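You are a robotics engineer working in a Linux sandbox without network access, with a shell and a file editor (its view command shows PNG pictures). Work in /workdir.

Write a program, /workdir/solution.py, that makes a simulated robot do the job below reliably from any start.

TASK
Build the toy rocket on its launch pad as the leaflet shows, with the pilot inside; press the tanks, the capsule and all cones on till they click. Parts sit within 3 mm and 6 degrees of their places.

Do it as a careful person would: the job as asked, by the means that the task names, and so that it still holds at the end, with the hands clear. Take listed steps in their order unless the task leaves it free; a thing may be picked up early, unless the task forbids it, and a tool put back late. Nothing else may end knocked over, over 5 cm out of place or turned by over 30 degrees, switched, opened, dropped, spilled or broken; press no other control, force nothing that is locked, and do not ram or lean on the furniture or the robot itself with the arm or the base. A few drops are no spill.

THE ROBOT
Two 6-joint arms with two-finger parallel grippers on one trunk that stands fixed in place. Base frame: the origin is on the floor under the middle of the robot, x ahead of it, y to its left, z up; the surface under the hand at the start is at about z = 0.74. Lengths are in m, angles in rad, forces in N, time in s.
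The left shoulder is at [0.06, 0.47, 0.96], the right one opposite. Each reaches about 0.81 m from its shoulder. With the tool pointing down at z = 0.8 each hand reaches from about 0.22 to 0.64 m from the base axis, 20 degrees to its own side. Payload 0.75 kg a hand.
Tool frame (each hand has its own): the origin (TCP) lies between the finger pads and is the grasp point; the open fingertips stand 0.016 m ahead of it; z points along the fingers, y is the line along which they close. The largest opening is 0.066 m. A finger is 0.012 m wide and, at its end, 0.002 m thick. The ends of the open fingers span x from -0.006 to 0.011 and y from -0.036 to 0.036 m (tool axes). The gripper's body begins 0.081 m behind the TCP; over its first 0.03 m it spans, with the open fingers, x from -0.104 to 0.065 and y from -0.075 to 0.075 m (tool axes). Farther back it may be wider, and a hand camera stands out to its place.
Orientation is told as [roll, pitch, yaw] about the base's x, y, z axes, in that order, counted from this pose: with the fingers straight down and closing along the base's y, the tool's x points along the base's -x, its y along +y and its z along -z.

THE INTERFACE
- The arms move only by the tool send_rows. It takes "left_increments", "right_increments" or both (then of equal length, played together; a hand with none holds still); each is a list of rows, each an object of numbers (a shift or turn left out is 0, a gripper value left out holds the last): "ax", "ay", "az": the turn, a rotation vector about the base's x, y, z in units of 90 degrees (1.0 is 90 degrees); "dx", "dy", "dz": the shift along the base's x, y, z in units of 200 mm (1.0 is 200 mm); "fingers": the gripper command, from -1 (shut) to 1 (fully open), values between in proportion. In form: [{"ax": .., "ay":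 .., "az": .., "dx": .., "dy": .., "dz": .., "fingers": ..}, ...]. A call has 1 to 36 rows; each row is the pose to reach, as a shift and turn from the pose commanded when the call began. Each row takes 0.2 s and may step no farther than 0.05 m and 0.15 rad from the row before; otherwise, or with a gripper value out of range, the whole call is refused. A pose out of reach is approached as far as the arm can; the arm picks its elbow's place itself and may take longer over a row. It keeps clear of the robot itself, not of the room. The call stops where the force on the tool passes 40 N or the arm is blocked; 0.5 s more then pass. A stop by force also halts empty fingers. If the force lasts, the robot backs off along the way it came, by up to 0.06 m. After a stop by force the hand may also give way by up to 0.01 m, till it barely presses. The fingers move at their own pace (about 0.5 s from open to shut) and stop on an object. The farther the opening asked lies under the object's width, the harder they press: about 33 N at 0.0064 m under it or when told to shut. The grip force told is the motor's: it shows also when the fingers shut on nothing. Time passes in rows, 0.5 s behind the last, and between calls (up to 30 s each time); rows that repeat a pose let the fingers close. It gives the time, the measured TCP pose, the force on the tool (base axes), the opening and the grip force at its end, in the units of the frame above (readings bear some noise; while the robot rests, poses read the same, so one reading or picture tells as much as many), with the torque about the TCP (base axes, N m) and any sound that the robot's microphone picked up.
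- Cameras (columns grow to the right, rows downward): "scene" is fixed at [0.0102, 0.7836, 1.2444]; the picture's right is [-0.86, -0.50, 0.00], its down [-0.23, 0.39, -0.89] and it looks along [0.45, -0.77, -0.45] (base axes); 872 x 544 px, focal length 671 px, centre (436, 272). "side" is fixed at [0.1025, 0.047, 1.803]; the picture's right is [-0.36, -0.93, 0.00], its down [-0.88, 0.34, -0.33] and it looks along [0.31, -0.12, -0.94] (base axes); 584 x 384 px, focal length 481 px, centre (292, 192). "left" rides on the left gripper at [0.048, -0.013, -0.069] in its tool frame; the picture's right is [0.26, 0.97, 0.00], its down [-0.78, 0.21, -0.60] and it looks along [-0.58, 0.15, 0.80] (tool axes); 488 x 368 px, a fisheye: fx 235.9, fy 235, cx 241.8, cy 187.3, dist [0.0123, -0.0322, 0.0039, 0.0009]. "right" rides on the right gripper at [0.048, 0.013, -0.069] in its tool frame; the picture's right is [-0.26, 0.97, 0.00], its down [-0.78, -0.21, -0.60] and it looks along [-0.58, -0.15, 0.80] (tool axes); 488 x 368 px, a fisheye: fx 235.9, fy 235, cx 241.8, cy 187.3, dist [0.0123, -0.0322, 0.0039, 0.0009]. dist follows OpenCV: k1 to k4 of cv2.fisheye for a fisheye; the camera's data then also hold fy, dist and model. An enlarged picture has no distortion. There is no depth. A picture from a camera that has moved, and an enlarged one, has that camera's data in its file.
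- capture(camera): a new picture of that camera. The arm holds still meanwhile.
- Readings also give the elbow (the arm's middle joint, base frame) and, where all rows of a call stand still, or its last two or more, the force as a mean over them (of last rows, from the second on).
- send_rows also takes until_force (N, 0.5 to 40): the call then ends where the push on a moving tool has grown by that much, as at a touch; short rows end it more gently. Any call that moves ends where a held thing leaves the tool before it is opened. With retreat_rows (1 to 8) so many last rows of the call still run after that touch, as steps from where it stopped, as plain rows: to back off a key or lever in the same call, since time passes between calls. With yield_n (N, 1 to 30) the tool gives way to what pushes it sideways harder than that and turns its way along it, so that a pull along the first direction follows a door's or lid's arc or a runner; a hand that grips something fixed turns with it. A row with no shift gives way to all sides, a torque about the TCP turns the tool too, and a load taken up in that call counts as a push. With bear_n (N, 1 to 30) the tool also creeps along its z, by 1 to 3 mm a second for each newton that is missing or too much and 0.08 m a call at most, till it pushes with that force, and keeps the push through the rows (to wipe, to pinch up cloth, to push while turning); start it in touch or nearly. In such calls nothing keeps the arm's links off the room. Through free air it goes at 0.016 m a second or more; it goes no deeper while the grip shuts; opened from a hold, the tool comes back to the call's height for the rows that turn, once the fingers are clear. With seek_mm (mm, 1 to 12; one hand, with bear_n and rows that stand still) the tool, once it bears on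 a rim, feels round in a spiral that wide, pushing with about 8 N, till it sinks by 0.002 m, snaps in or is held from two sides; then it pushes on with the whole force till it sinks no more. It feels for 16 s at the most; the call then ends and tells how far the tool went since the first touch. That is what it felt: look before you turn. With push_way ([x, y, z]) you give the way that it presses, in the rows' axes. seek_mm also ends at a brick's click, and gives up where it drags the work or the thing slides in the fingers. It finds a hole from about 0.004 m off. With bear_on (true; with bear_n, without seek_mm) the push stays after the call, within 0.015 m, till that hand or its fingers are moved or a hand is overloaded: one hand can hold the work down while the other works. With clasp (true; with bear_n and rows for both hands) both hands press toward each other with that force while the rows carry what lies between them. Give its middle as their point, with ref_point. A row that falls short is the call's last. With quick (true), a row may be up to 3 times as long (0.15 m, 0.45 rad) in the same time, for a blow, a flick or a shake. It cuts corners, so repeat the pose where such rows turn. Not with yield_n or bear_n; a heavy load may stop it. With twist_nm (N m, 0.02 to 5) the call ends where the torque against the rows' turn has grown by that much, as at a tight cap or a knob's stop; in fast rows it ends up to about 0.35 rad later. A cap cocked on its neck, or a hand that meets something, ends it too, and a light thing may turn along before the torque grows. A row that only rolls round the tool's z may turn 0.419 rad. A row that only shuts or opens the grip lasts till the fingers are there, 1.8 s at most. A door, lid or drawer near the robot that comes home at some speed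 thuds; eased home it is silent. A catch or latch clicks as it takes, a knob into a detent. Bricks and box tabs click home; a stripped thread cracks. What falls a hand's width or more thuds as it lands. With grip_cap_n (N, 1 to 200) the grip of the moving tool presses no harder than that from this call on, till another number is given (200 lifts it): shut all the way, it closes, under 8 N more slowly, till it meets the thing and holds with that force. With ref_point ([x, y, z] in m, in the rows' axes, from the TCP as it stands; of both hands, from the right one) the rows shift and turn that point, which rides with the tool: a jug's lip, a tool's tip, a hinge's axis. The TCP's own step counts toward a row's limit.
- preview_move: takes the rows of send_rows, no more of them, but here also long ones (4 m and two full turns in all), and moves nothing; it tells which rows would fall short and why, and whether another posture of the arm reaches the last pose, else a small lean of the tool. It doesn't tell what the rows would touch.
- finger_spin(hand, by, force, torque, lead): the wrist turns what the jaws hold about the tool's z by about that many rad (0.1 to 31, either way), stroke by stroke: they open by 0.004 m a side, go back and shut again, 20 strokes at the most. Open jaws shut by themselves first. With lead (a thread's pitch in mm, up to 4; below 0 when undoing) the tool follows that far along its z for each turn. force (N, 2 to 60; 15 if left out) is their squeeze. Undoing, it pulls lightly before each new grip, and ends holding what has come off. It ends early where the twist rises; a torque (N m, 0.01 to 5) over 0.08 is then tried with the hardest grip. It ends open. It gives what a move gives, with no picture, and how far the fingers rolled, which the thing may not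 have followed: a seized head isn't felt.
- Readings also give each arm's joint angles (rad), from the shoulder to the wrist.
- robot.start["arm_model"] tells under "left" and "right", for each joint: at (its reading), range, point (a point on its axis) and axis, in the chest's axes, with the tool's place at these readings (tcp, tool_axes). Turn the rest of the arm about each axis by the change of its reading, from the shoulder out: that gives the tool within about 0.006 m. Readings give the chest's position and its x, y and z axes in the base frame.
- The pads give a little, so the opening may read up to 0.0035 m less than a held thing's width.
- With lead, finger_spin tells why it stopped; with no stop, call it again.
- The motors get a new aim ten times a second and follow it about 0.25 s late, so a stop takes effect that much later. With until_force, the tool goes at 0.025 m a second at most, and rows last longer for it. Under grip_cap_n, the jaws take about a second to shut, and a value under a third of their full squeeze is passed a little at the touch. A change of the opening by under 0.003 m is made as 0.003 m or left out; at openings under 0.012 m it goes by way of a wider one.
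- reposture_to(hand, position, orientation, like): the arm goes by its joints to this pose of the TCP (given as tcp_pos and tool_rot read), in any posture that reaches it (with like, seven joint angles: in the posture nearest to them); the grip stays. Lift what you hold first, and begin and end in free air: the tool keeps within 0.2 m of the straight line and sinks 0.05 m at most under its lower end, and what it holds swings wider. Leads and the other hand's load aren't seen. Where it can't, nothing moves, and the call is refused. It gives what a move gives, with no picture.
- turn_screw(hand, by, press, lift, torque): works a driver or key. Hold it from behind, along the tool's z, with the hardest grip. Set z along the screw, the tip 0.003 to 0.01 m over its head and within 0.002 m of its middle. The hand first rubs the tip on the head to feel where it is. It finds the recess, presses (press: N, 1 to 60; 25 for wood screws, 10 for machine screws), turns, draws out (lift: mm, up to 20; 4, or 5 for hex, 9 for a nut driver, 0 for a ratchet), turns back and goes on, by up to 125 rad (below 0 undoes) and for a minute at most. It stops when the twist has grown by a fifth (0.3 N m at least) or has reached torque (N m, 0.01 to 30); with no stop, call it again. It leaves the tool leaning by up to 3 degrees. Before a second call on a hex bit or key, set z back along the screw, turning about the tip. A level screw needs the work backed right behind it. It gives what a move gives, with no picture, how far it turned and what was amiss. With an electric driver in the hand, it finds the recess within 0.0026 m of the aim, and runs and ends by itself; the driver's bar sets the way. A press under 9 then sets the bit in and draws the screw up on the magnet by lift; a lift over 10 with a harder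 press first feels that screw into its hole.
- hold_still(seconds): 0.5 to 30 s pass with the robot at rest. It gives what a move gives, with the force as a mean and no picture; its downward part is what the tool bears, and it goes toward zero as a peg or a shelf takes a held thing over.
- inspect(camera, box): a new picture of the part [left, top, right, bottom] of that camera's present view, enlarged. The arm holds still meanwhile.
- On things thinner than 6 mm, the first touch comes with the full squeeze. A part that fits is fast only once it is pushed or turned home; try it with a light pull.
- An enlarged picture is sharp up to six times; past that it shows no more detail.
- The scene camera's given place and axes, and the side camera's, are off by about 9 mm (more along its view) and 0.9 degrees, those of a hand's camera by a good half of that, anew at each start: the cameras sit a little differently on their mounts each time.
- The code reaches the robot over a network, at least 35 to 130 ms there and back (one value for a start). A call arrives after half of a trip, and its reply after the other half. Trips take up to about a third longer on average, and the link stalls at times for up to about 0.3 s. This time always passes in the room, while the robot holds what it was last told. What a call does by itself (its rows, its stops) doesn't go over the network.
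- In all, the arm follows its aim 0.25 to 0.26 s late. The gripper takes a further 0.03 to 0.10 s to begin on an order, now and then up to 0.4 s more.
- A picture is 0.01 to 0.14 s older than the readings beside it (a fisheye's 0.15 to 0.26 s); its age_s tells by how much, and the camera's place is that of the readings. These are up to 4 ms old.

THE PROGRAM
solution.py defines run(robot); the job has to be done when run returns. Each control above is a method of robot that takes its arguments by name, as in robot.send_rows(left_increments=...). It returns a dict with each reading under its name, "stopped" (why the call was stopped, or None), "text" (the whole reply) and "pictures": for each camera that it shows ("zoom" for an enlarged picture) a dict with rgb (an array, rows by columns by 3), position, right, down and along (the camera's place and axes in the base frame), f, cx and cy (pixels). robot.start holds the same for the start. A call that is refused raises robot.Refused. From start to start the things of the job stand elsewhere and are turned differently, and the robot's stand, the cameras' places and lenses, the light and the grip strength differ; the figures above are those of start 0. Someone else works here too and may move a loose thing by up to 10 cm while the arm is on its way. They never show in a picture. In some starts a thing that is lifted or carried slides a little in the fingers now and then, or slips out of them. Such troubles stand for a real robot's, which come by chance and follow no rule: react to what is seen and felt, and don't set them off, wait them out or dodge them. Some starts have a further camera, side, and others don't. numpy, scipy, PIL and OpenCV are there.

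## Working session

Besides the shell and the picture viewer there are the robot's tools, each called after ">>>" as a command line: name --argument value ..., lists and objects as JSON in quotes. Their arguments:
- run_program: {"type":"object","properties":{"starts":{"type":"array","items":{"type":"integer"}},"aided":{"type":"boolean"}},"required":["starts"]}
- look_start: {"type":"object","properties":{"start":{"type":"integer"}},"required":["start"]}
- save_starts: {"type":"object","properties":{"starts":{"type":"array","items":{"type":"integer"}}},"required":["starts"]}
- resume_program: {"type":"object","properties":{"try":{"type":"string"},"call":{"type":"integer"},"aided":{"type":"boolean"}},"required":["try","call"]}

Start 0 reads:
clock: 0.0
left_tcp_pos: [0.2885, 0.0059, 1.0389]
left_tool_rot: [0.021, 0.01, -0.005]
left_ft_force: [-0.2, 0.6, 0.1]
left_wrist_torque: [-0.01, 0.0, -0.01]
left_width: 0.066
left_grasp_force: 0.0
left_joint angles: [1.114, 0.67, 0.0, 0.628, 0.0, 1.868, 1.108]
left_elbow: [0.163, 0.261, 1.1578]
right_tcp_pos: [0.4698, -0.3703, 1.0122]
right_tool_rot: [-0.007, 0.018, 0.003]
right_ft_force: [-0.1, -0.2, 0.2]
right_wrist_torque: [0.03, 0.0, -0.05]
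right_width: 0.066
right_grasp_force: 0.1
right_joint angles: [0.241, 0.232, 0.0, 1.428, -0.003, 1.503, 0.236]
right_elbow: [0.1829, -0.4399, 1.2377]
chest position: [0.0001, -0.0001, 0.96]
chest axes: [[1.0, 0.0, 0.0], [0.0, 1.0, 0.0], [0.0, 0.0, 1.0]]
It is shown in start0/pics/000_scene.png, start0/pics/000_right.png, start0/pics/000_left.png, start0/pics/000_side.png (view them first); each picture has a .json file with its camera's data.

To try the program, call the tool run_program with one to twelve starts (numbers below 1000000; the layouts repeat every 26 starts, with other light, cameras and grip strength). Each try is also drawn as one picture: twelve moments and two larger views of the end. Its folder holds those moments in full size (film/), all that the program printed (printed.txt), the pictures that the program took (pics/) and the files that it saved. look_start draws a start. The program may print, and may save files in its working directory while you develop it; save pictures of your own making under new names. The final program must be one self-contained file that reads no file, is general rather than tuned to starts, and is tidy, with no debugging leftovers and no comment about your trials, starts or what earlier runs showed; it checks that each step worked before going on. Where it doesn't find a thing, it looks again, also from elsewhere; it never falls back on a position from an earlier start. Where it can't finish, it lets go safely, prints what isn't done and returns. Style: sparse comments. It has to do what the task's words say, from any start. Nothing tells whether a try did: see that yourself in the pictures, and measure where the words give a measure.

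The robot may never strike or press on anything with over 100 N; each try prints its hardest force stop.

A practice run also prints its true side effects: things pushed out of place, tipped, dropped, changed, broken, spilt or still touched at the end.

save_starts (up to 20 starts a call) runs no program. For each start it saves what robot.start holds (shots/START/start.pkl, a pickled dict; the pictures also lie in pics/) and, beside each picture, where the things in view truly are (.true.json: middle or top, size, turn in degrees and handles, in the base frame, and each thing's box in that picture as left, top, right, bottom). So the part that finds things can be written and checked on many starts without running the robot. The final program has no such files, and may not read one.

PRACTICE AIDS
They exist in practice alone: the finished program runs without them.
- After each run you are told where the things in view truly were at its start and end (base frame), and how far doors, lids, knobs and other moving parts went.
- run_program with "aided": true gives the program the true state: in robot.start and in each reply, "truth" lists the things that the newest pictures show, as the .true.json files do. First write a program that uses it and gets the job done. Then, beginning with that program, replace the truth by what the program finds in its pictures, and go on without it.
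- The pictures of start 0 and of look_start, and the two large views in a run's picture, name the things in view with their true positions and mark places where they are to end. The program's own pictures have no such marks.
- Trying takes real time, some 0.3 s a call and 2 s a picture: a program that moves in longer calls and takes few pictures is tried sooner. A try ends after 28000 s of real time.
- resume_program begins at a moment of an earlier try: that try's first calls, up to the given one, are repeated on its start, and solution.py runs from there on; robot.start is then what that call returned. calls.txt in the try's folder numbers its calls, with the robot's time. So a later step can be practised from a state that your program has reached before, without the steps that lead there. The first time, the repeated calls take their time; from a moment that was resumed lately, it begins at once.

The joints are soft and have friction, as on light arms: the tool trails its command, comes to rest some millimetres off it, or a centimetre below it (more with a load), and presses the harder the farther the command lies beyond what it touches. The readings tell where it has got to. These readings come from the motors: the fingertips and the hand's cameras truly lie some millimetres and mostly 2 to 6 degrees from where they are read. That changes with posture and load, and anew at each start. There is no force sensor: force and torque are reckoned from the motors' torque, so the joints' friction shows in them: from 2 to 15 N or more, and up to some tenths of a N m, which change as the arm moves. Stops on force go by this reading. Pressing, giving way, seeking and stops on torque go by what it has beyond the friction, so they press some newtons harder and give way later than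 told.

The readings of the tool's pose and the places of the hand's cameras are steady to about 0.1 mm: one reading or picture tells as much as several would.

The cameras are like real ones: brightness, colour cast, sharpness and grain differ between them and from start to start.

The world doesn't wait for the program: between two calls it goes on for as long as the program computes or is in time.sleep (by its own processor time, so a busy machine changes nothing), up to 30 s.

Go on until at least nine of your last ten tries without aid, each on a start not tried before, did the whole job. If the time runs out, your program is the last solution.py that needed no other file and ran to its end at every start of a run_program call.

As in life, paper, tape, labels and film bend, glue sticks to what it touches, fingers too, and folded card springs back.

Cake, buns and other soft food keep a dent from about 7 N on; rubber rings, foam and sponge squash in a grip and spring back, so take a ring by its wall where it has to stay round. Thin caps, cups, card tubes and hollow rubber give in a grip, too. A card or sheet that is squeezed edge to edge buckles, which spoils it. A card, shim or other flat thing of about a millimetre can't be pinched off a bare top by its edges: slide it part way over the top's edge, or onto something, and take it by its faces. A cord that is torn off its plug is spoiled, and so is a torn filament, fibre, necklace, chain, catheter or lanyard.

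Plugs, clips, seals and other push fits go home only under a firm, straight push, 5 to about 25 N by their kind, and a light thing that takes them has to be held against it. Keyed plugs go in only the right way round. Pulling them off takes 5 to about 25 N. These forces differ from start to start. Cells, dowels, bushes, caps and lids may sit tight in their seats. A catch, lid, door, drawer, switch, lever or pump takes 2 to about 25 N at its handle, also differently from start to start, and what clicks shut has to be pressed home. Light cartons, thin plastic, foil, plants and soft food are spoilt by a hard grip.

```bash
cd /workdir; ls -laR . | head -50; cat start0/pics/*.json; nproc; free -g; python3 -c "import cv2, scipy, numpy; print(cv2.__version__, scipy.__version__, numpy.__version__)"; pip list 2>/dev/null
```

```text
.:
total 16
drwxr-xr-x  4 agent agent 4096 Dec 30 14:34 .
drwxr-xr-x 22 root  root  4096 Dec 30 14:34 ..
drwxr-xr-x  2 agent agent 4096 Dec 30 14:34 pics
drwxr-xr-x  3 agent agent 4096 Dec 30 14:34 start0

./pics:
total 8
drwxr-xr-x 2 agent agent 4096 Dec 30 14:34 .
drwxr-xr-x 4 agent agent 4096 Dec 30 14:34 ..

./start0:
total 12
drwxr-xr-x 3 agent agent 4096 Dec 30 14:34 .
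drwxr-xr-x 4 agent agent 4096 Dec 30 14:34 ..
drwxr-xr-x 2 agent agent 4096 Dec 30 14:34 pics

./start0/pics:
total 1676
drwxr-xr-x 2 agent agent   4096 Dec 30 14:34 .
drwxr-xr-x 3 agent agent   4096 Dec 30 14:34 ..
-rw-r--r-- 1 agent agent    273 Jan  1  1970 000_left.json
-rw-r--r-- 1 agent agent 304404 Jan  1  1970 000_left.png
-rw-r--r-- 1 agent agent    277 Jan  1  1970 000_right.json
-rw-r--r-- 1 agent agent 290082 Jan  1  1970 000_right.png
-rw-r--r-- 1 agent agent    199 Jan  1  1970 000_scene.json
-rw-r--r-- 1 agent agent 673301 Jan  1  1970 000_scene.png
-rw-r--r-- 1 agent agent    195 Jan  1  1970 000_side.json
-rw-r--r-- 1 agent agent 414058 Jan  1  1970 000_side.png
{"position": [0.241, -0.0085, 1.1094], "right": [-0.2509, 0.9678, 0.0228], "down": [0.7834, 0.1891, 0.592], "along": [0.5686, 0.1665, -0.8056], "f": 235.9, "cx": 241.8, "cy": 187.3, "fy": 235.0, "dist": [0.0123, -0.0322, 0.0039, 0.0009], "model": "fisheye", "age_s": 0.191}{"position": [0.4226, -0.3575, 1.0834], "right": [0.2522, 0.9677, -0.0124], "down": [0.7875, -0.1977, 0.5837], "along": [0.5624, -0.1569, -0.8119], "f": 235.9, "cx": 241.8, "cy": 187.3, "fy": 235.0, "dist": [0.0123, -0.0322, 0.0039, 0.0009], "model": "fisheye", "age_s": 0.206}{"position": [0.0102, 0.7836, 1.2444], "right": [-0.8649, -0.5019, 0.0], "down": [-0.2256, 0.3888, -0.8933], "along": [0.4483, -0.7726, -0.4495], "f": 670.6, "cx": 436.0, "cy": 272.0, "age_s": 0.042}{"position": [0.1025, 0.047, 1.803], "right": [-0.3576, -0.9339, 0.0], "down": [-0.881, 0.3374, -0.3316], "along": [0.3097, -0.1186, -0.9434], "f": 481.2, "cx": 292.0, "cy": 192.0, "age_s": 0.05}2
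               total        used        free      shared  buff/cache   available
Mem:               3           0           3           0           0           3
Swap:              0           0           0
4.12.0 1.16.1 2.3.5
```

View /workdir/start0/pics/000_scene.png

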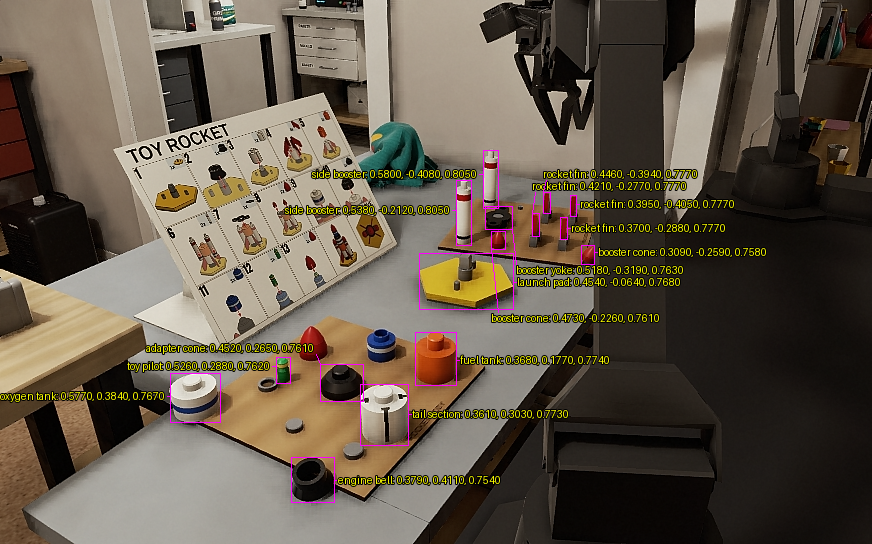

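View /workdir/start0/pics/000_side.png

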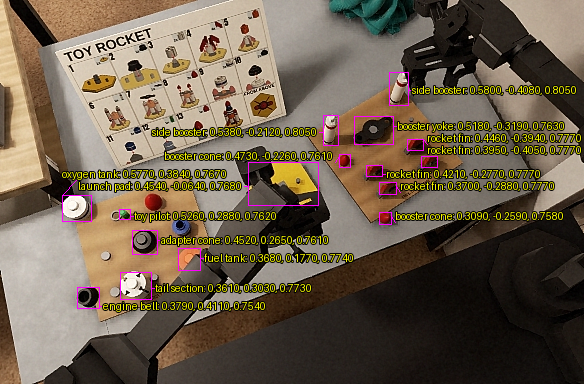

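View /workdir/start0/pics/000_left.png

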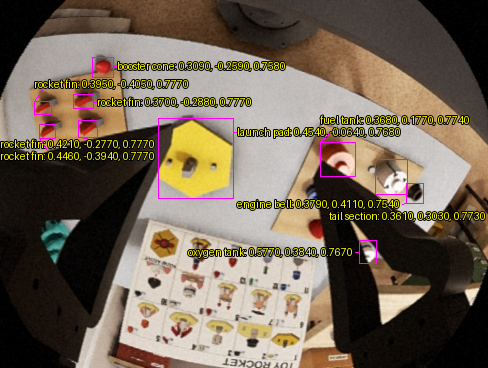

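View /workdir/start0/pics/000_right.png

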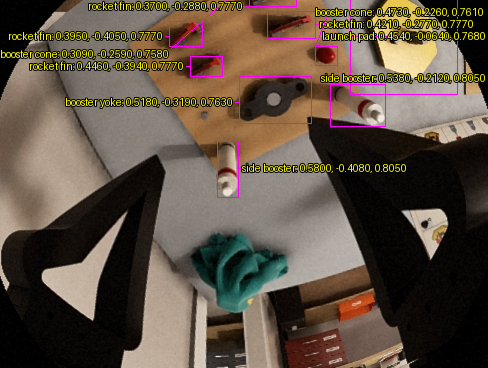

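>>> save_starts --starts '[0,1,2,3,4,5,6,7,8,9,10,11,12,13,14,15,16,17,18,19]'

```text
shots/0: start.pkl, pics/000_scene.true.json, pics/000_right.true.json, pics/000_left.true.json, pics/000_side.true.json
shots/1: start.pkl, pics/000_scene.true.json, pics/000_right.true.json, pics/000_left.true.json, pics/000_side.true.json
shots/2: start.pkl, pics/000_scene.true.json, pics/000_right.true.json, pics/000_left.true.json, pics/000_side.true.json
shots/3: start.pkl, pics/000_scene.true.json, pics/000_right.true.json, pics/000_left.true.json, pics/000_side.true.json
shots/4: start.pkl, pics/000_scene.true.json, pics/000_right.true.json, pics/000_left.true.json, pics/000_side.true.json
shots/5: start.pkl, pics/000_scene.true.json, pics/000_right.true.json, pics/000_left.true.json, pics/000_side.true.json
shots/6: start.pkl, pics/000_scene.true.json, pics/000_right.true.json, pics/000_left.true.json, pics/000_side.true.json
shots/7: start.pkl, pics/000_scene.true.json, pics/000_right.true.json, pics/000_left.true.json, pics/000_side.true.json
shots/8: start.pkl, pics/000_scene.true.json, pics/000_right.true.json, pics/000_left.true.json, pics/000_side.true.json
shots/9: start.pkl, pics/000_scene.true.json, pics/000_right.true.json, pics/000_left.true.json, pics/000_side.true.json
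shots/10: start.pkl, pics/000_scene.true.json, pics/000_right.true.json, pics/000_left.true.json, pics/000_side.true.json
shots/11: start.pkl, pics/000_scene.true.json, pics/000_right.true.json, pics/000_left.true.json, pics/000_side.true.json
shots/12: start.pkl, pics/000_scene.true.json, pics/000_right.true.json, pics/000_left.true.json, pics/000_side.true.json
shots/13: start.pkl, pics/000_scene.true.json, pics/000_right.true.json, pics/000_left.true.json, pics/000_side.true.json
shots/14: start.pkl, pics/000_scene.true.json, pics/000_right.true.json, pics/000_left.true.json, pics/000_side.true.json
shots/15: start.pkl, pics/000_scene.true.json, pics/000_right.true.json, pics/000_left.true.json, pics/000_side.true.json
shots/16: start.pkl, pics/000_scene.true.json, pics/000_right.true.json, pics/000_left.true.json, pics/000_side.true.json
shots/17: start.pkl, pics/000_scene.true.json, pics/000_right.true.json, pics/000_left.true.json, pics/000_side.true.json
shots/18: start.pkl, pics/000_scene.true.json, pics/000_right.true.json, pics/000_left.true.json, pics/000_side.true.json
shots/19: start.pkl, pics/000_scene.true.json, pics/000_right.true.json, pics/000_left.true.json, pics/000_side.true.json
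```

```bash
cd /workdir; ls -R shots | head -40; cat shots/0/pics/*scene*.true.json
```

```text
shots:
0
1
10
11
12
13
14
15
16
17
18
19
2
3
4
5
6
7
8
9

shots/0:
pics
start.pkl

shots/0/pics:
000_left.json
000_left.png
000_left.true.json
000_right.json
000_right.png
000_right.true.json
000_scene.json
000_scene.png
000_scene.true.json
000_side.json
000_side.png
000_side.true.json

{"time_s": 0.0, "things": [{"name": "launch pad", "centre": [0.454, -0.064, 0.768], "size": [0.139, 0.16, 0.057], "yaw": -80.0, "tilt": 0, "foot_top_z": [0.74, 0.797], "box": [419, 253, 513, 309]}, {"name": "engine bell", "centre": [0.379, 0.411, 0.754], "size": [0.044, 0.044, 0.02], "yaw": 82.0, "tilt": 11, "foot_top_z": [0.739, 0.769], "box": [291, 457, 334, 502]}, {"name": "tail section", "centre": [0.361, 0.303, 0.773], "size": [0.051, 0.051, 0.054], "yaw": -5.0, "tilt": 0, "foot_top_z": [0.746, 0.8], "box": [360, 384, 408, 445]}, {"name": "rocket fin", "centre": [0.37, -0.288, 0.777], "size": [0.043, 0.009, 0.062], "yaw": -78.0, "tilt": 0, "foot_top_z": [0.746, 0.807], "box": [560, 217, 567, 239]}, {"name": "rocket fin", "centre": [0.395, -0.405, 0.777], "size": [0.043, 0.009, 0.062], "yaw": -78.0, "tilt": 0, "foot_top_z": [0.746, 0.807], "box": [570, 195, 576, 216]}, {"name": "rocket fin", "centre": [0.421, -0.277, 0.777], "size": [0.043, 0.009, 0.062], "yaw": -78.0, "tilt": 0, "foot_top_z": [0.746, 0.807], "box": [532, 213, 539, 236]}, {"name": "rocket fin", "centre": [0.446, -0.394, 0.777], "size": [0.043, 0.009, 0.062], "yaw": -78.0, "tilt": 0, "foot_top_z": [0.746, 0.807], "box": [543, 192, 550, 213]}, {"name": "side booster", "centre": [0.538, -0.212, 0.805], "size": [0.026, 0.026, 0.119], "yaw": -78.0, "tilt": 0, "foot_top_z": [0.746, 0.865], "box": [456, 180, 471, 245]}, {"name":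 "side booster", "centre": [0.58, -0.408, 0.805], "size": [0.026, 0.026, 0.119], "yaw": -78.0, "tilt": 0, "foot_top_z": [0.746, 0.865], "box": [483, 150, 498, 208]}, {"name": "booster yoke", "centre": [0.518, -0.319, 0.763], "size": [0.108, 0.052, 0.006], "yaw": -78.0, "tilt": 0, "foot_top_z": [0.76, 0.766], "box": [485, 206, 512, 229]}, {"name": "toy pilot", "centre": [0.526, 0.288, 0.762], "size": [0.015, 0.015, 0.032], "yaw": -69.0, "tilt": 0, "foot_top_z": [0.746, 0.778], "box": [276, 357, 290, 383]}, {"name": "fuel tank", "centre": [0.368, 0.177, 0.774], "size": [0.052, 0.052, 0.056], "yaw": -90.0, "tilt": 0, "foot_top_z": [0.746, 0.802], "box": [415, 332, 456, 385]}, {"name": "booster cone", "centre": [0.473, -0.226, 0.761], "size": [0.026, 0.026, 0.03], "yaw": -78.0, "tilt": 0, "foot_top_z": [0.746, 0.776], "box": [491, 231, 505, 249]}, {"name": "booster cone", "centre": [0.309, -0.259, 0.758], "size": [0.026, 0.026, 0.03], "yaw": -41.0, "tilt": 17, "foot_top_z": [0.738, 0.778], "box": [581, 245, 594, 264]}, {"name": "oxygen tank", "centre": [0.577, 0.384, 0.767], "size": [0.052, 0.052, 0.042], "yaw": -15.0, "tilt": 0, "foot_top_z": [0.746, 0.788], "box": [170, 373, 220, 422]}, {"name": "adapter cone", "centre": [0.452, 0.265, 0.761], "size": [0.052, 0.052, 0.03], "yaw": -90.0, "tilt": 0, "foot_top_z": [0.746, 0.776], "box": [320, 364, 363, 401]}]}
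```

```bash
cd /workdir; mkdir -p v; cat > mont.py <<'E'
import sys, cv2, numpy as np
def mont(files,cols,out,scale=1.0):
    ims=[cv2.imread(f) if isinstance(f,str) else f for f in files]
    ims=[cv2.resize(i,None,fx=scale,fy=scale,interpolation=cv2.INTER_AREA if scale<1 else cv2.INTER_CUBIC) for i in ims]
    h=max(i.shape[0] for i in ims); w=max(i.shape[1] for i in ims)
    rows=(len(ims)+cols-1)//cols
    M=np.zeros((rows*h,cols*w,3),np.uint8)
    for k,i in enumerate(ims):
        r,c=divmod(k,cols); M[r*h:r*h+i.shape[0],c*w:c*w+i.shape[1]]=i
    cv2.imwrite(out,M)
if __name__=='__main__':
    mont(sys.argv[4:],int(sys.argv[2]),sys.argv[1],float(sys.argv[3]))
E
python3 mont.py v/a.png 2 1 shots/{1,2,3,4,5,6}/pics/000_scene.png
python3 - <<'E'
import pickle
s=pickle.load(open('/workdir/shots/0/start.pkl','rb'))
for k,v in s.items():
    if k!='pictures': print(k,v)
for k,v in s['pictures'].items(): print(k,{a:b for a,b in v.items() if a!='rgb'})
E
```

```text
stopped None
text clock: 0.0
left_tcp_pos: [0.2885, 0.0059, 1.0389]
left_tool_rot: [0.021, 0.01, -0.005]
left_ft_force: [-0.2, 0.6, 0.1]
left_wrist_torque: [-0.01, 0.0, -0.01]
left_width: 0.066
left_grasp_force: 0.0
left_joint angles: [1.114, 0.67, 0.0, 0.628, 0.0, 1.868, 1.108]
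left_elbow: [0.163, 0.261, 1.1578]
right_tcp_pos: [0.4698, -0.3703, 1.0122]
right_tool_rot: [-0.007, 0.018, 0.003]
right_ft_force: [-0.1, -0.2, 0.2]
right_wrist_torque: [0.03, 0.0, -0.05]
right_width: 0.066
right_grasp_force: 0.1
right_joint angles: [0.241, 0.232, 0.0, 1.428, -0.003, 1.503, 0.236]
right_elbow: [0.1829, -0.4399, 1.2377]
chest position: [0.0001, -0.0001, 0.96]
chest axes: [[1.0, 0.0, 0.0], [0.0, 1.0, 0.0], [0.0, 0.0, 1.0]]
clock 0.0
left_tcp_pos [0.2885, 0.0059, 1.0389]
left_tool_rot [0.021, 0.01, -0.005]
left_ft_force [-0.2, 0.6, 0.1]
left_wrist_torque [-0.01, 0.0, -0.01]
left_width 0.066
left_grasp_force 0.0
left_joint angles [1.114, 0.67, 0.0, 0.628, 0.0, 1.868, 1.108]
left_elbow [0.163, 0.261, 1.1578]
right_tcp_pos [0.4698, -0.3703, 1.0122]
right_tool_rot [-0.007, 0.018, 0.003]
right_ft_force [-0.1, -0.2, 0.2]
right_wrist_torque [0.03, 0.0, -0.05]
right_width 0.066
right_grasp_force 0.1
right_joint angles [0.241, 0.232, 0.0, 1.428, -0.003, 1.503, 0.236]
right_elbow [0.1829, -0.4399, 1.2377]
chest position [0.0001, -0.0001, 0.96]
chest axes [[1.0, 0.0, 0.0], [0.0, 1.0, 0.0], [0.0, 0.0, 1.0]]
arm_model {'left': {'at': [1.11335, 0.67108, 0.00017, 0.62779, 0.0007, 1.86698, 1.10759], 'range': [[-3.05433, 3.05433], [-1.81514, 1.22173], [0.0, 0.0], [0.03491, 3.10669], [-3.05433, 3.05433], [-1.8326, 2.19911], [-3.05433, 3.05433]], 'point': [[0.06, 0.47, -0.0481], [0.06, 0.47, 0.0], [0.06, 0.47, 0.0], [0.163, 0.2608, 0.1979], [0.2481, 0.0879, 0.2516], [0.2906, 0.0015, 0.2785], [0.2894, 0.0038, 0.1738]], 'axis': [[0.0, 0.0, -1.0], [0.8972, 0.4416, 0.0], [0.0, 0.0, 0.0], [0.8972, 0.4416, 0.0], [-0.4254, 0.8642, -0.2686], [0.8973, 0.4414, -0.0007], [0.0113, -0.0214, 0.9997]], 'slides': [False, False, False, False, False, False, False], 'tcp': [0.2884, 0.0058, 0.0788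], 'tool_axes': [[-0.9999, 0.0052, 0.0106], [0.0054, 0.9998, 0.0213], [-0.0105, 0.0214, -0.9997]]}, 'right': {'at': [0.24016, 0.23195, 0.0, 1.42733, -0.00297, 1.5022, 0.23597], 'range': [[-3.05433, 3.05433], [-1.81514, 1.22173], [0.0, 0.0], [0.03491, 3.10669], [-3.05433, 3.05433], [-1.8326, 2.19911], [-3.05433, 3.05433]], 'point': [[0.06, -0.47, -0.048], [0.06, -0.47, 0.0], [0.06, -0.47, 0.0], [0.1833, -0.4398, 0.2783], [0.3768, -0.3924, 0.2606], [0.4735, -0.3688, 0.2518], [0.4716, -0.3695, 0.147]], 'axis': [[0.0, 0.0, 1.0], [-0.2378, 0.9713, 0.0], [0.0, 0.0, 0.0], [-0.2378, 0.9713, 0.0], [0.9675, 0.2369, -0.0884], [-0.2381, 0.9712, -0.0029], [-0.0187, -0.0075, -0.9998]], 'slides': [False, False, False, False, False, False, False], 'tcp': [0.4699, -0.3703, 0.0521], 'tool_axes': [[-0.9998, -0.0036, 0.0179], [-0.0037, 1.0, -0.0075], [-0.0179, -0.0075, -0.9998]]}}
scene {'position': array([0.0102, 0.7836, 1.2444]), 'right': array([-0.8649, -0.5019,  0.    ]), 'down': array([-0.2256,  0.3888, -0.8933]), 'along': array([ 0.4483, -0.7726, -0.4495]), 'f': 670.6, 'cx': 436.0, 'cy': 272.0, 'age_s': 0.042}
right {'position': array([ 0.4226, -0.3575,  1.0834]), 'right': array([ 0.2522,  0.9677, -0.0124]), 'down': array([ 0.7875, -0.1977,  0.5837]), 'along': array([ 0.5624, -0.1569, -0.8119]), 'f': 235.9, 'cx': 241.8, 'cy': 187.3, 'fy': 235.0, 'dist': array([ 0.0123, -0.0322,  0.0039,  0.0009]), 'model': 'fisheye', 'age_s': 0.206}
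left {'position': array([ 0.241 , -0.0085,  1.1094]), 'right': array([-0.2509,  0.9678,  0.0228]), 'down': array([0.7834, 0.1891, 0.592 ]), 'along': array([ 0.5686,  0.1665, -0.8056]), 'f': 235.9, 'cx': 241.8, 'cy': 187.3, 'fy': 235.0, 'dist': array([ 0.0123, -0.0322,  0.0039,  0.0009]), 'model': 'fisheye', 'age_s': 0.191}
side {'position': array([0.1025, 0.047 , 1.803 ]), 'right': array([-0.3576, -0.9339,  0.    ]), 'down': array([-0.881 ,  0.3374, -0.3316]), 'along': array([ 0.3097, -0.1186, -0.9434]), 'f': 481.2, 'cx': 292.0, 'cy': 192.0, 'age_s': 0.05}
```

View /workdir/v/a.png

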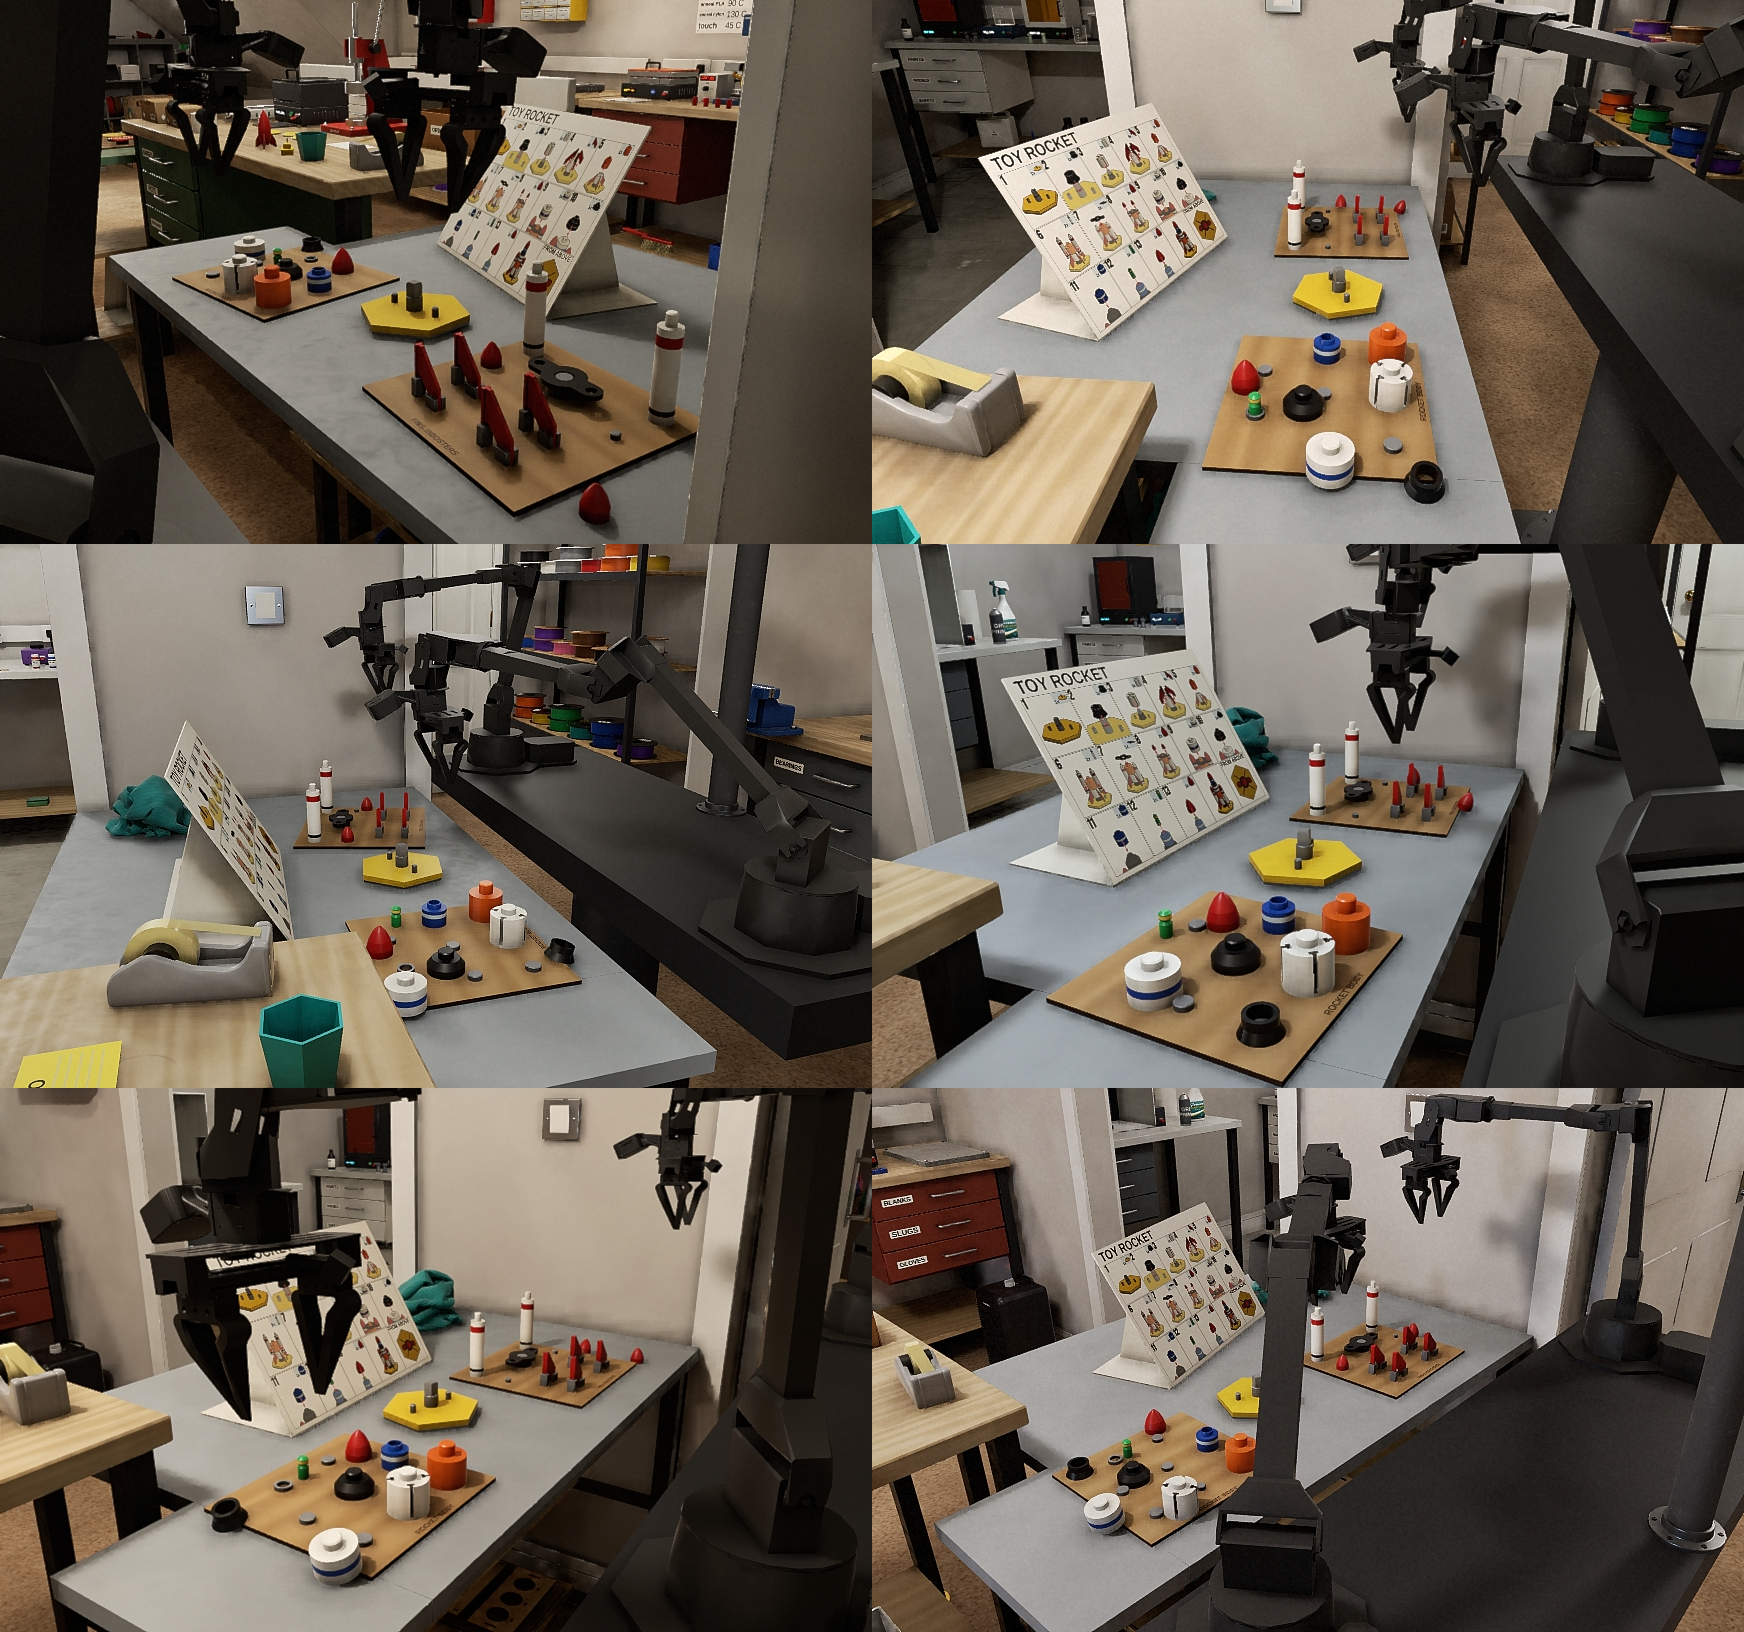

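>>> save_starts --starts '[20,21,22,23,24,25,26,27,28,29,30,31,32,33,34,35,36,37,38,39]'

```text
shots/20: start.pkl, pics/000_scene.true.json, pics/000_right.true.json, pics/000_left.true.json, pics/000_side.true.json
shots/21: start.pkl, pics/000_scene.true.json, pics/000_right.true.json, pics/000_left.true.json, pics/000_side.true.json
shots/22: start.pkl, pics/000_scene.true.json, pics/000_right.true.json, pics/000_left.true.json, pics/000_side.true.json
shots/23: start.pkl, pics/000_scene.true.json, pics/000_right.true.json, pics/000_left.true.json, pics/000_side.true.json
shots/24: start.pkl, pics/000_scene.true.json, pics/000_right.true.json, pics/000_left.true.json, pics/000_side.true.json
shots/25: start.pkl, pics/000_scene.true.json, pics/000_right.true.json, pics/000_left.true.json, pics/000_side.true.json
shots/26: start.pkl, pics/000_scene.true.json, pics/000_right.true.json, pics/000_left.true.json, pics/000_side.true.json
shots/27: start.pkl, pics/000_scene.true.json, pics/000_right.true.json, pics/000_left.true.json, pics/000_side.true.json
shots/28: start.pkl, pics/000_scene.true.json, pics/000_right.true.json, pics/000_left.true.json, pics/000_side.true.json
shots/29: start.pkl, pics/000_scene.true.json, pics/000_right.true.json, pics/000_left.true.json, pics/000_side.true.json
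shots/30: start.pkl, pics/000_scene.true.json, pics/000_right.true.json, pics/000_left.true.json, pics/000_side.true.json
shots/31: start.pkl, pics/000_scene.true.json, pics/000_right.true.json, pics/000_left.true.json, pics/000_side.true.json
shots/32: start.pkl, pics/000_scene.true.json, pics/000_right.true.json, pics/000_left.true.json, pics/000_side.true.json
shots/33: start.pkl, pics/000_scene.true.json, pics/000_right.true.json, pics/000_left.true.json, pics/000_side.true.json
shots/34: start.pkl, pics/000_scene.true.json, pics/000_right.true.json, pics/000_left.true.json, pics/000_side.true.json
shots/35: start.pkl, pics/000_scene.true.json, pics/000_right.true.json, pics/000_left.true.json, pics/000_side.true.json
shots/36: start.pkl, pics/000_scene.true.json, pics/000_right.true.json, pics/000_left.true.json, pics/000_side.true.json
shots/37: start.pkl, pics/000_scene.true.json, pics/000_right.true.json, pics/000_left.true.json, pics/000_side.true.json
shots/38: start.pkl, pics/000_scene.true.json, pics/000_right.true.json, pics/000_left.true.json, pics/000_side.true.json
shots/39: start.pkl, pics/000_scene.true.json, pics/000_right.true.json, pics/000_left.true.json, pics/000_side.true.json
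```

```bash
cd /workdir; cat > truth.py <<'E'
import json,glob,numpy as np
def things(s):
    out=[]
    for f in sorted(glob.glob(f'/workdir/shots/{s}/pics/*.true.json')):
        for t in json.load(open(f))['things']:
            if not any(t['name']==o['name'] and np.allclose(t['centre'],o['centre'],atol=1e-3) for o in out): out.append(t)
    return out
if __name__=='__main__':
    from collections import defaultdict
    D=defaultdict(list)
    for s in range(40):
        for t in things(s): D[t['name']].append((s,t))
    for n,l in D.items():
        c=np.array([t['centre'] for s,t in l])
        print(n,len(l),l[0][1]['size'],'min',c.min(0),'max',c.max(0),'tilts',sorted(set(t['tilt'] for s,t in l)), set(k for s,t in l for k in t))
        print('   yaw',[int(t['yaw']) for s,t in l][:40])
E
python3 truth.py
cat > solution.py <<'E'
import cv2, numpy as np
def run(robot):
    for i,b in enumerate([[110,85,400,345],[110,130,260,260],[220,85,370,215],[160,200,300,340],[260,150,400,290],[400,240,530,320],[160,310,490,510],[430,140,600,270]]):
        r=robot.inspect(camera="scene",box=b)
        print(r['text'], r['pictures']['zoom']['rgb'].shape,{k:v for k,v in r['pictures']['zoom'].items() if k!='rgb'})
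    for b in [[50,10,290,180]]:
        r=robot.inspect(camera="side",box=b)
    r=robot.inspect(camera="left",box=[110,215,320,368])
    print(r['text'], r['pictures']['zoom']['rgb'].shape,{k:v for k,v in r['pictures']['zoom'].items() if k!='rgb'})
    r=robot.inspect(camera="left",box=[150,110,240,200])
    print(r['text'], r['pictures']['zoom']['rgb'].shape,{k:v for k,v in r['pictures']['zoom'].items() if k!='rgb'})
    print([m for m in dir(robot) if not m.startswith('_')])
E
```

```text
launch pad 40 [0.139, 0.16, 0.057] min [ 0.369 -0.096  0.768] max [0.619 0.101 0.768] tilts [0] {'box', 'yaw', 'centre', 'tilt', 'name', 'size', 'foot_top_z'}
   yaw [-80, -82, -70, -73, -79, -101, -111, -96, -94, -103, -75, -108, -69, -82, -77, -88, -97, -88, -57, -90, -126, -98, -111, -101, -112, -53, -80, -82, -70, -73, -79, -101, -111, -96, -94, -103, -75, -108, -69, -82]
engine bell 40 [0.044, 0.044, 0.02] min [0.27  0.284 0.754] max [0.682 0.549 0.756] tilts [0, 10, 11, 12, 14, 15] {'box', 'yaw', 'centre', 'tilt', 'name', 'size', 'foot_top_z'}
   yaw [82, -158, 126, 154, -96, 160, 103, -48, 12, 67, 84, -115, -90, 134, -10, -39, -114, 114, 3, -32, 4, 87, 74, 93, -152, 158, 82, -158, 126, 154, -96, 160, 103, -48, 12, 67, 84, -115, -90, 134]
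tail section 40 [0.051, 0.051, 0.054] min [0.318 0.21  0.773] max [0.486 0.415 0.773] tilts [0] {'box', 'yaw', 'centre', 'tilt', 'name', 'size', 'foot_top_z'}
   yaw [-5, -82, -90, -90, -96, -90, 170, -86, -98, -78, -90, -90, -90, -100, -180, -82, -89, -95, -90, -91, -99, 159, 100, -90, -94, -98, -5, -82, -90, -90, -96, -90, 170, -86, -98, -78, -90, -90, -90, -100]
rocket fin 160 [0.043, 0.009, 0.062] min [ 0.298 -0.45   0.777] max [ 0.533 -0.11   0.777] tilts [0] {'box', 'yaw', 'centre', 'tilt', 'name', 'size', 'foot_top_z'}
   yaw [-78, -78, -78, -78, -95, -95, -95, -95, -88, -88, -88, -88, -107, -107, -107, -107, -88, -88, -88, -88, -90, -90, -90, -90, -88, -88, -88, -88, -108, -108, -108, -108, -90, -90, -90, -90, -85, -85, -85, -85]
side booster 80 [0.026, 0.026, 0.119] min [ 0.457 -0.512  0.805] max [ 0.667 -0.068  0.805] tilts [0] {'box', 'yaw', 'centre', 'tilt', 'name', 'size', 'foot_top_z'}
   yaw [-78, -78, -95, -95, -88, -88, -107, -107, -88, -88, -90, -90, -88, -88, -108, -108, -90, -90, -85, -85, -100, -100, -99, -99, -91, -91, -96, -96, -101, -101, -90, -90, -92, -92, -88, -88, -106, -106, -90, -90]
booster yoke 40 [0.108, 0.052, 0.006] min [ 0.447 -0.406  0.763] max [ 0.615 -0.169  0.763] tilts [0] {'box', 'yaw', 'centre', 'tilt', 'name', 'size', 'foot_top_z'}
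   yaw [-78, -95, -88, -107, -88, -90, -88, -108, -90, -85, -100, -99, -91, -96, -101, -90, -92, -88, -106, -90, -86, -95, -89, -89, -91, -88, -78, -95, -88, -107, -88, -90, -88, -108, -90, -85, -100, -99, -91, -96]
toy pilot 40 [0.015, 0.015, 0.032] min [0.406 0.122 0.762] max [0.663 0.437 0.762] tilts [0] {'box', 'yaw', 'centre', 'tilt', 'name', 'size', 'foot_top_z'}
   yaw [-69, 41, -90, 157, -174, -16, 129, 136, 176, -84, -90, -111, 71, 39, 1, -90, 153, -83, 137, 168, 77, -42, -91, 2, -137, 154, -69, 41, -90, 157, -174, -16, 129, 136, 176, -84, -90, -111, 71, 39]
fuel tank 40 [0.052, 0.052, 0.056] min [0.318 0.117 0.774] max [0.479 0.328 0.774] tilts [0] {'box', 'yaw', 'centre', 'tilt', 'name', 'size', 'foot_top_z'}
   yaw [-90, -82, -90, -90, -96, -90, -90, -86, -98, -78, -90, -90, -90, -100, -91, -82, -89, -95, -90, -91, -99, -95, -91, -90, -94, -98, -90, -82, -90, -90, -96, -90, -90, -86, -98, -78, -90, -90, -90, -100]
booster cone 80 [0.026, 0.026, 0.03] min [ 0.27  -0.507  0.755] max [ 0.643 -0.152  0.761] tilts [0, 14, 15, 16, 17, 18, 19, 21, 24, 26] {'box', 'yaw', 'centre', 'tilt', 'name', 'size', 'foot_top_z'}
   yaw [-78, -41, -95, -149, -64, 85, -107, 138, 13, 74, 36, -86, -88, -159, -108, 144, -154, 80, -85, 162, -61, -122, 137, 126, 80, 167, -117, -22, -96, -119, 109, 97, -92, -105, 161, -166, -106, 34, 7, -105]
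oxygen tank 40 [0.052, 0.052, 0.042] min [0.363 0.291 0.765] max [0.69  0.549 0.767] tilts [0, 9, 10, 11, 12, 13] {'box', 'yaw', 'centre', 'tilt', 'name', 'size', 'foot_top_z'}
   yaw [-15, 41, 77, -12, 161, 122, 70, 12, 4, -80, -76, 169, -81, 38, -18, -155, 136, 83, -149, -169, 10, 18, 78, 30, -94, -167, -15, 41, 77, -12, 161, 122, 70, 12, 4, -80, -76, 169, -81, 38]
adapter cone 40 [0.052, 0.052, 0.03] min [0.402 0.143 0.761] max [0.593 0.454 0.761] tilts [0] {'box', 'yaw', 'centre', 'tilt', 'name', 'size', 'foot_top_z'}
   yaw [-90, -82, -52, -16, -96, -90, -74, -86, -98, -78, -90, -90, -90, 165, -91, -71, -89, -95, -90, -91, -99, 100, 41, 27, -94, -98, -90, -82, -52, -16, -96, -90, -74, -86, -98, -78, -90, -90, -90, 165]
```

>>> run_program --starts '[0]'

```text
start 0: the program ran to its end; ended at 2 s after 11 calls; force stops 0; side effects: none; picture: runs/003_start0/film.png
truly, at the start (base frame, m): launch pad middle [0.454, -0.064, 0.768], turned -80.0 degrees; engine bell middle [0.379, 0.411, 0.754], turned 82.0 degrees; tail section middle [0.361, 0.303, 0.773], turned -5.0 degrees; rocket fin middle [0.37, -0.288, 0.777], turned -78.0 degrees; rocket fin middle [0.395, -0.405, 0.777], turned -78.0 degrees; rocket fin middle [0.421, -0.277, 0.777], turned -78.0 degrees; rocket fin middle [0.446, -0.394, 0.777], turned -78.0 degrees; side booster middle [0.538, -0.212, 0.805], turned -78.0 degrees; side booster middle [0.58, -0.408, 0.805], turned -78.0 degrees; booster yoke middle [0.518, -0.319, 0.763], turned -78.0 degrees; toy pilot middle [0.526, 0.288, 0.762], turned -69.0 degrees; fuel tank middle [0.368, 0.177, 0.774], turned -90.0 degrees; booster cone middle [0.473, -0.226, 0.761], turned -78.0 degrees; booster cone middle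 [0.309, -0.259, 0.758], turned -41.0 degrees; oxygen tank middle [0.577, 0.384, 0.767], turned -15.0 degrees; adapter cone middle [0.452, 0.265, 0.761], turned -90.0 degrees
truly, at the end (base frame, m): launch pad middle [0.454, -0.064, 0.768], turned -80.0 degrees; engine bell middle [0.379, 0.411, 0.754], turned 82.0 degrees; tail section middle [0.361, 0.303, 0.773], turned -5.0 degrees; rocket fin middle [0.37, -0.288, 0.777], turned -78.0 degrees; rocket fin middle [0.395, -0.405, 0.777], turned -78.0 degrees; rocket fin middle [0.421, -0.277, 0.777], turned -78.0 degrees; rocket fin middle [0.446, -0.394, 0.777], turned -78.0 degrees; side booster middle [0.538, -0.212, 0.805], turned -78.0 degrees; side booster middle [0.58, -0.408, 0.805], turned -78.0 degrees; booster yoke middle [0.518, -0.319, 0.763], turned -78.0 degrees; toy pilot middle [0.526, 0.288, 0.762], turned -69.0 degrees; fuel tank middle [0.368, 0.177, 0.774], turned -90.0 degrees; booster cone middle [0.473, -0.226, 0.761], turned -78.0 degrees; booster cone middle [0.309, -0.259, 0.758], turned -41.0 degrees; oxygen tank middle [0.577, 0.384, 0.767], turned -15.0 degrees; adapter cone middle [0.452, 0.265, 0.761], turned -90.0 degrees
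0.3888, -0.8933]), 'along': array([ 0.4483, -0.7726, -0.4495]), 'f': 2806.2, 'cx': 1486.3, 'cy': 594.2, 'age_s': 0.046}
4.18 times; it has an f, cx and cy of its own (544, 872, 3) {'position': array([0.0102, 0.7836, 1.2444]), 'right': array([-0.8649, -0.5019,  0.    ]), 'down': array([-0.2256,  0.3888, -0.8933]), 'along': array([ 0.4483, -0.7726, -0.4495]), 'f': 2806.2, 'cx': 1026.0, 'cy': 782.5, 'age_s': 0.052}
3.89 times; it has an f, cx and cy of its own (544, 872, 3) {'position': array([0.0102, 0.7836, 1.2444]), 'right': array([-0.8649, -0.5019,  0.    ]), 'down': array([-0.2256,  0.3888, -0.8933]), 'along': array([ 0.4483, -0.7726, -0.4495]), 'f': 2605.7, 'cx': 1236.5, 'cy': 279.8, 'age_s': 0.025}
3.89 times; it has an f, cx and cy of its own (544, 872, 3) {'position': array([0.0102, 0.7836, 1.2444]), 'right': array([-0.8649, -0.5019,  0.    ]), 'down': array([-0.2256,  0.3888, -0.8933]), 'along': array([ 0.4483, -0.7726, -0.4495]), 'f': 2605.7, 'cx': 847.9, 'cy': 474.1, 'age_s': 0.042}
6.71 times; it has an f, cx and cy of its own (544, 872, 3) {'position': array([0.0102, 0.7836, 1.2444]), 'right': array([-0.8649, -0.5019,  0.    ]), 'down': array([-0.2256,  0.3888, -0.8933]), 'along': array([ 0.4483, -0.7726, -0.4495]), 'f': 4498.1, 'cx': 241.5, 'cy': 218.3, 'age_s': 0.048}
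2.64 times; it has an f, cx and cy of its own (544, 872, 3) {'position': array([0.0102, 0.7836, 1.2444]), 'right': array([-0.8649, -0.5019,  0.    ]), 'down': array([-0.2256,  0.3888, -0.8933]), 'along': array([ 0.4483, -0.7726, -0.4495]), 'f': 1772.0, 'cx': 729.3, 'cy': -92.7, 'age_s': 0.042}
4.18 times; it has an f, cx and cy of its own (544, 872, 3) {'position': array([0.0102, 0.7836, 1.2444]), 'right': array([-0.8649, -0.5019,  0.    ]), 'down': array([-0.2256,  0.3888, -0.8933]), 'along': array([ 0.4483, -0.7726, -0.4495]), 'f': 2806.2, 'cx': 105.4, 'cy': 552.4, 'age_s': 0.025}
1.61 times; it has an f, cx and cy of its own (488, 488, 3) {'position': array([ 0.2409, -0.0083,  1.1095]), 'right': array([-0.2507,  0.9678,  0.0244]), 'down': array([0.7838, 0.1882, 0.5918]), 'along': array([ 0.5681,  0.1676, -0.8057]), 'f': 378.9, 'cx': 319.7, 'cy': 1.1, 'age_s': 0.196}
4.95 times; it has an f, cx and cy of its own (488, 488, 3) {'position': array([ 0.2409, -0.0083,  1.1095]), 'right': array([-0.2507,  0.9678,  0.0244]), 'down': array([0.7838, 0.1882, 0.5918]), 'along': array([ 0.5681,  0.1676, -0.8057]), 'f': 1167.0, 'cx': 497.1, 'cy': 420.7, 'age_s': 0.203}
['Refused', 'start']
```

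```bash
cd /workdir; ls -R runs/003_start0; cat runs/003_start0/calls.txt; P=runs/003_start0/pics; python3 mont.py v/a.png 2 1 $(ls $P/*zoom*.png | sed -n 2,5p);  python3 mont.py v/b.png 2 1 $(ls $P/*zoom*.png | sed -n '1p;6,11p')
```

```text
runs/003_start0:
calls.txt
film
film.png
pics
printed.txt
solution.py

runs/003_start0/film:
00_0s.png
01_0s.png
02_0s.png
03_0s.png
04_0s.png
05_0s.png
06_2s.png
07_2s.png
08_2s.png
09_2s.png
10_2s.png
11_2s.png

runs/003_start0/pics:
000_left.json
000_left.png
000_right.json
000_right.png
000_scene.json
000_scene.png
000_side.json
000_side.png
001_zoom.json
001_zoom.png
002_zoom.json
002_zoom.png
003_zoom.json
003_zoom.png
004_zoom.json
004_zoom.png
005_zoom.json
005_zoom.png
006_zoom.json
006_zoom.png
007_zoom.json
007_zoom.png
008_zoom.json
008_zoom.png
009_zoom.json
009_zoom.png
010_zoom.json
010_zoom.png
011_zoom.json
011_zoom.png
1 0.1 s inspect
2 0.3 s inspect
3 0.4 s inspect
4 0.6 s inspect
5 0.7 s inspect
6 0.8 s inspect
7 1.0 s inspect
8 1.1 s inspect
9 1.3 s inspect
10 1.4 s inspect
11 1.6 s inspect
```

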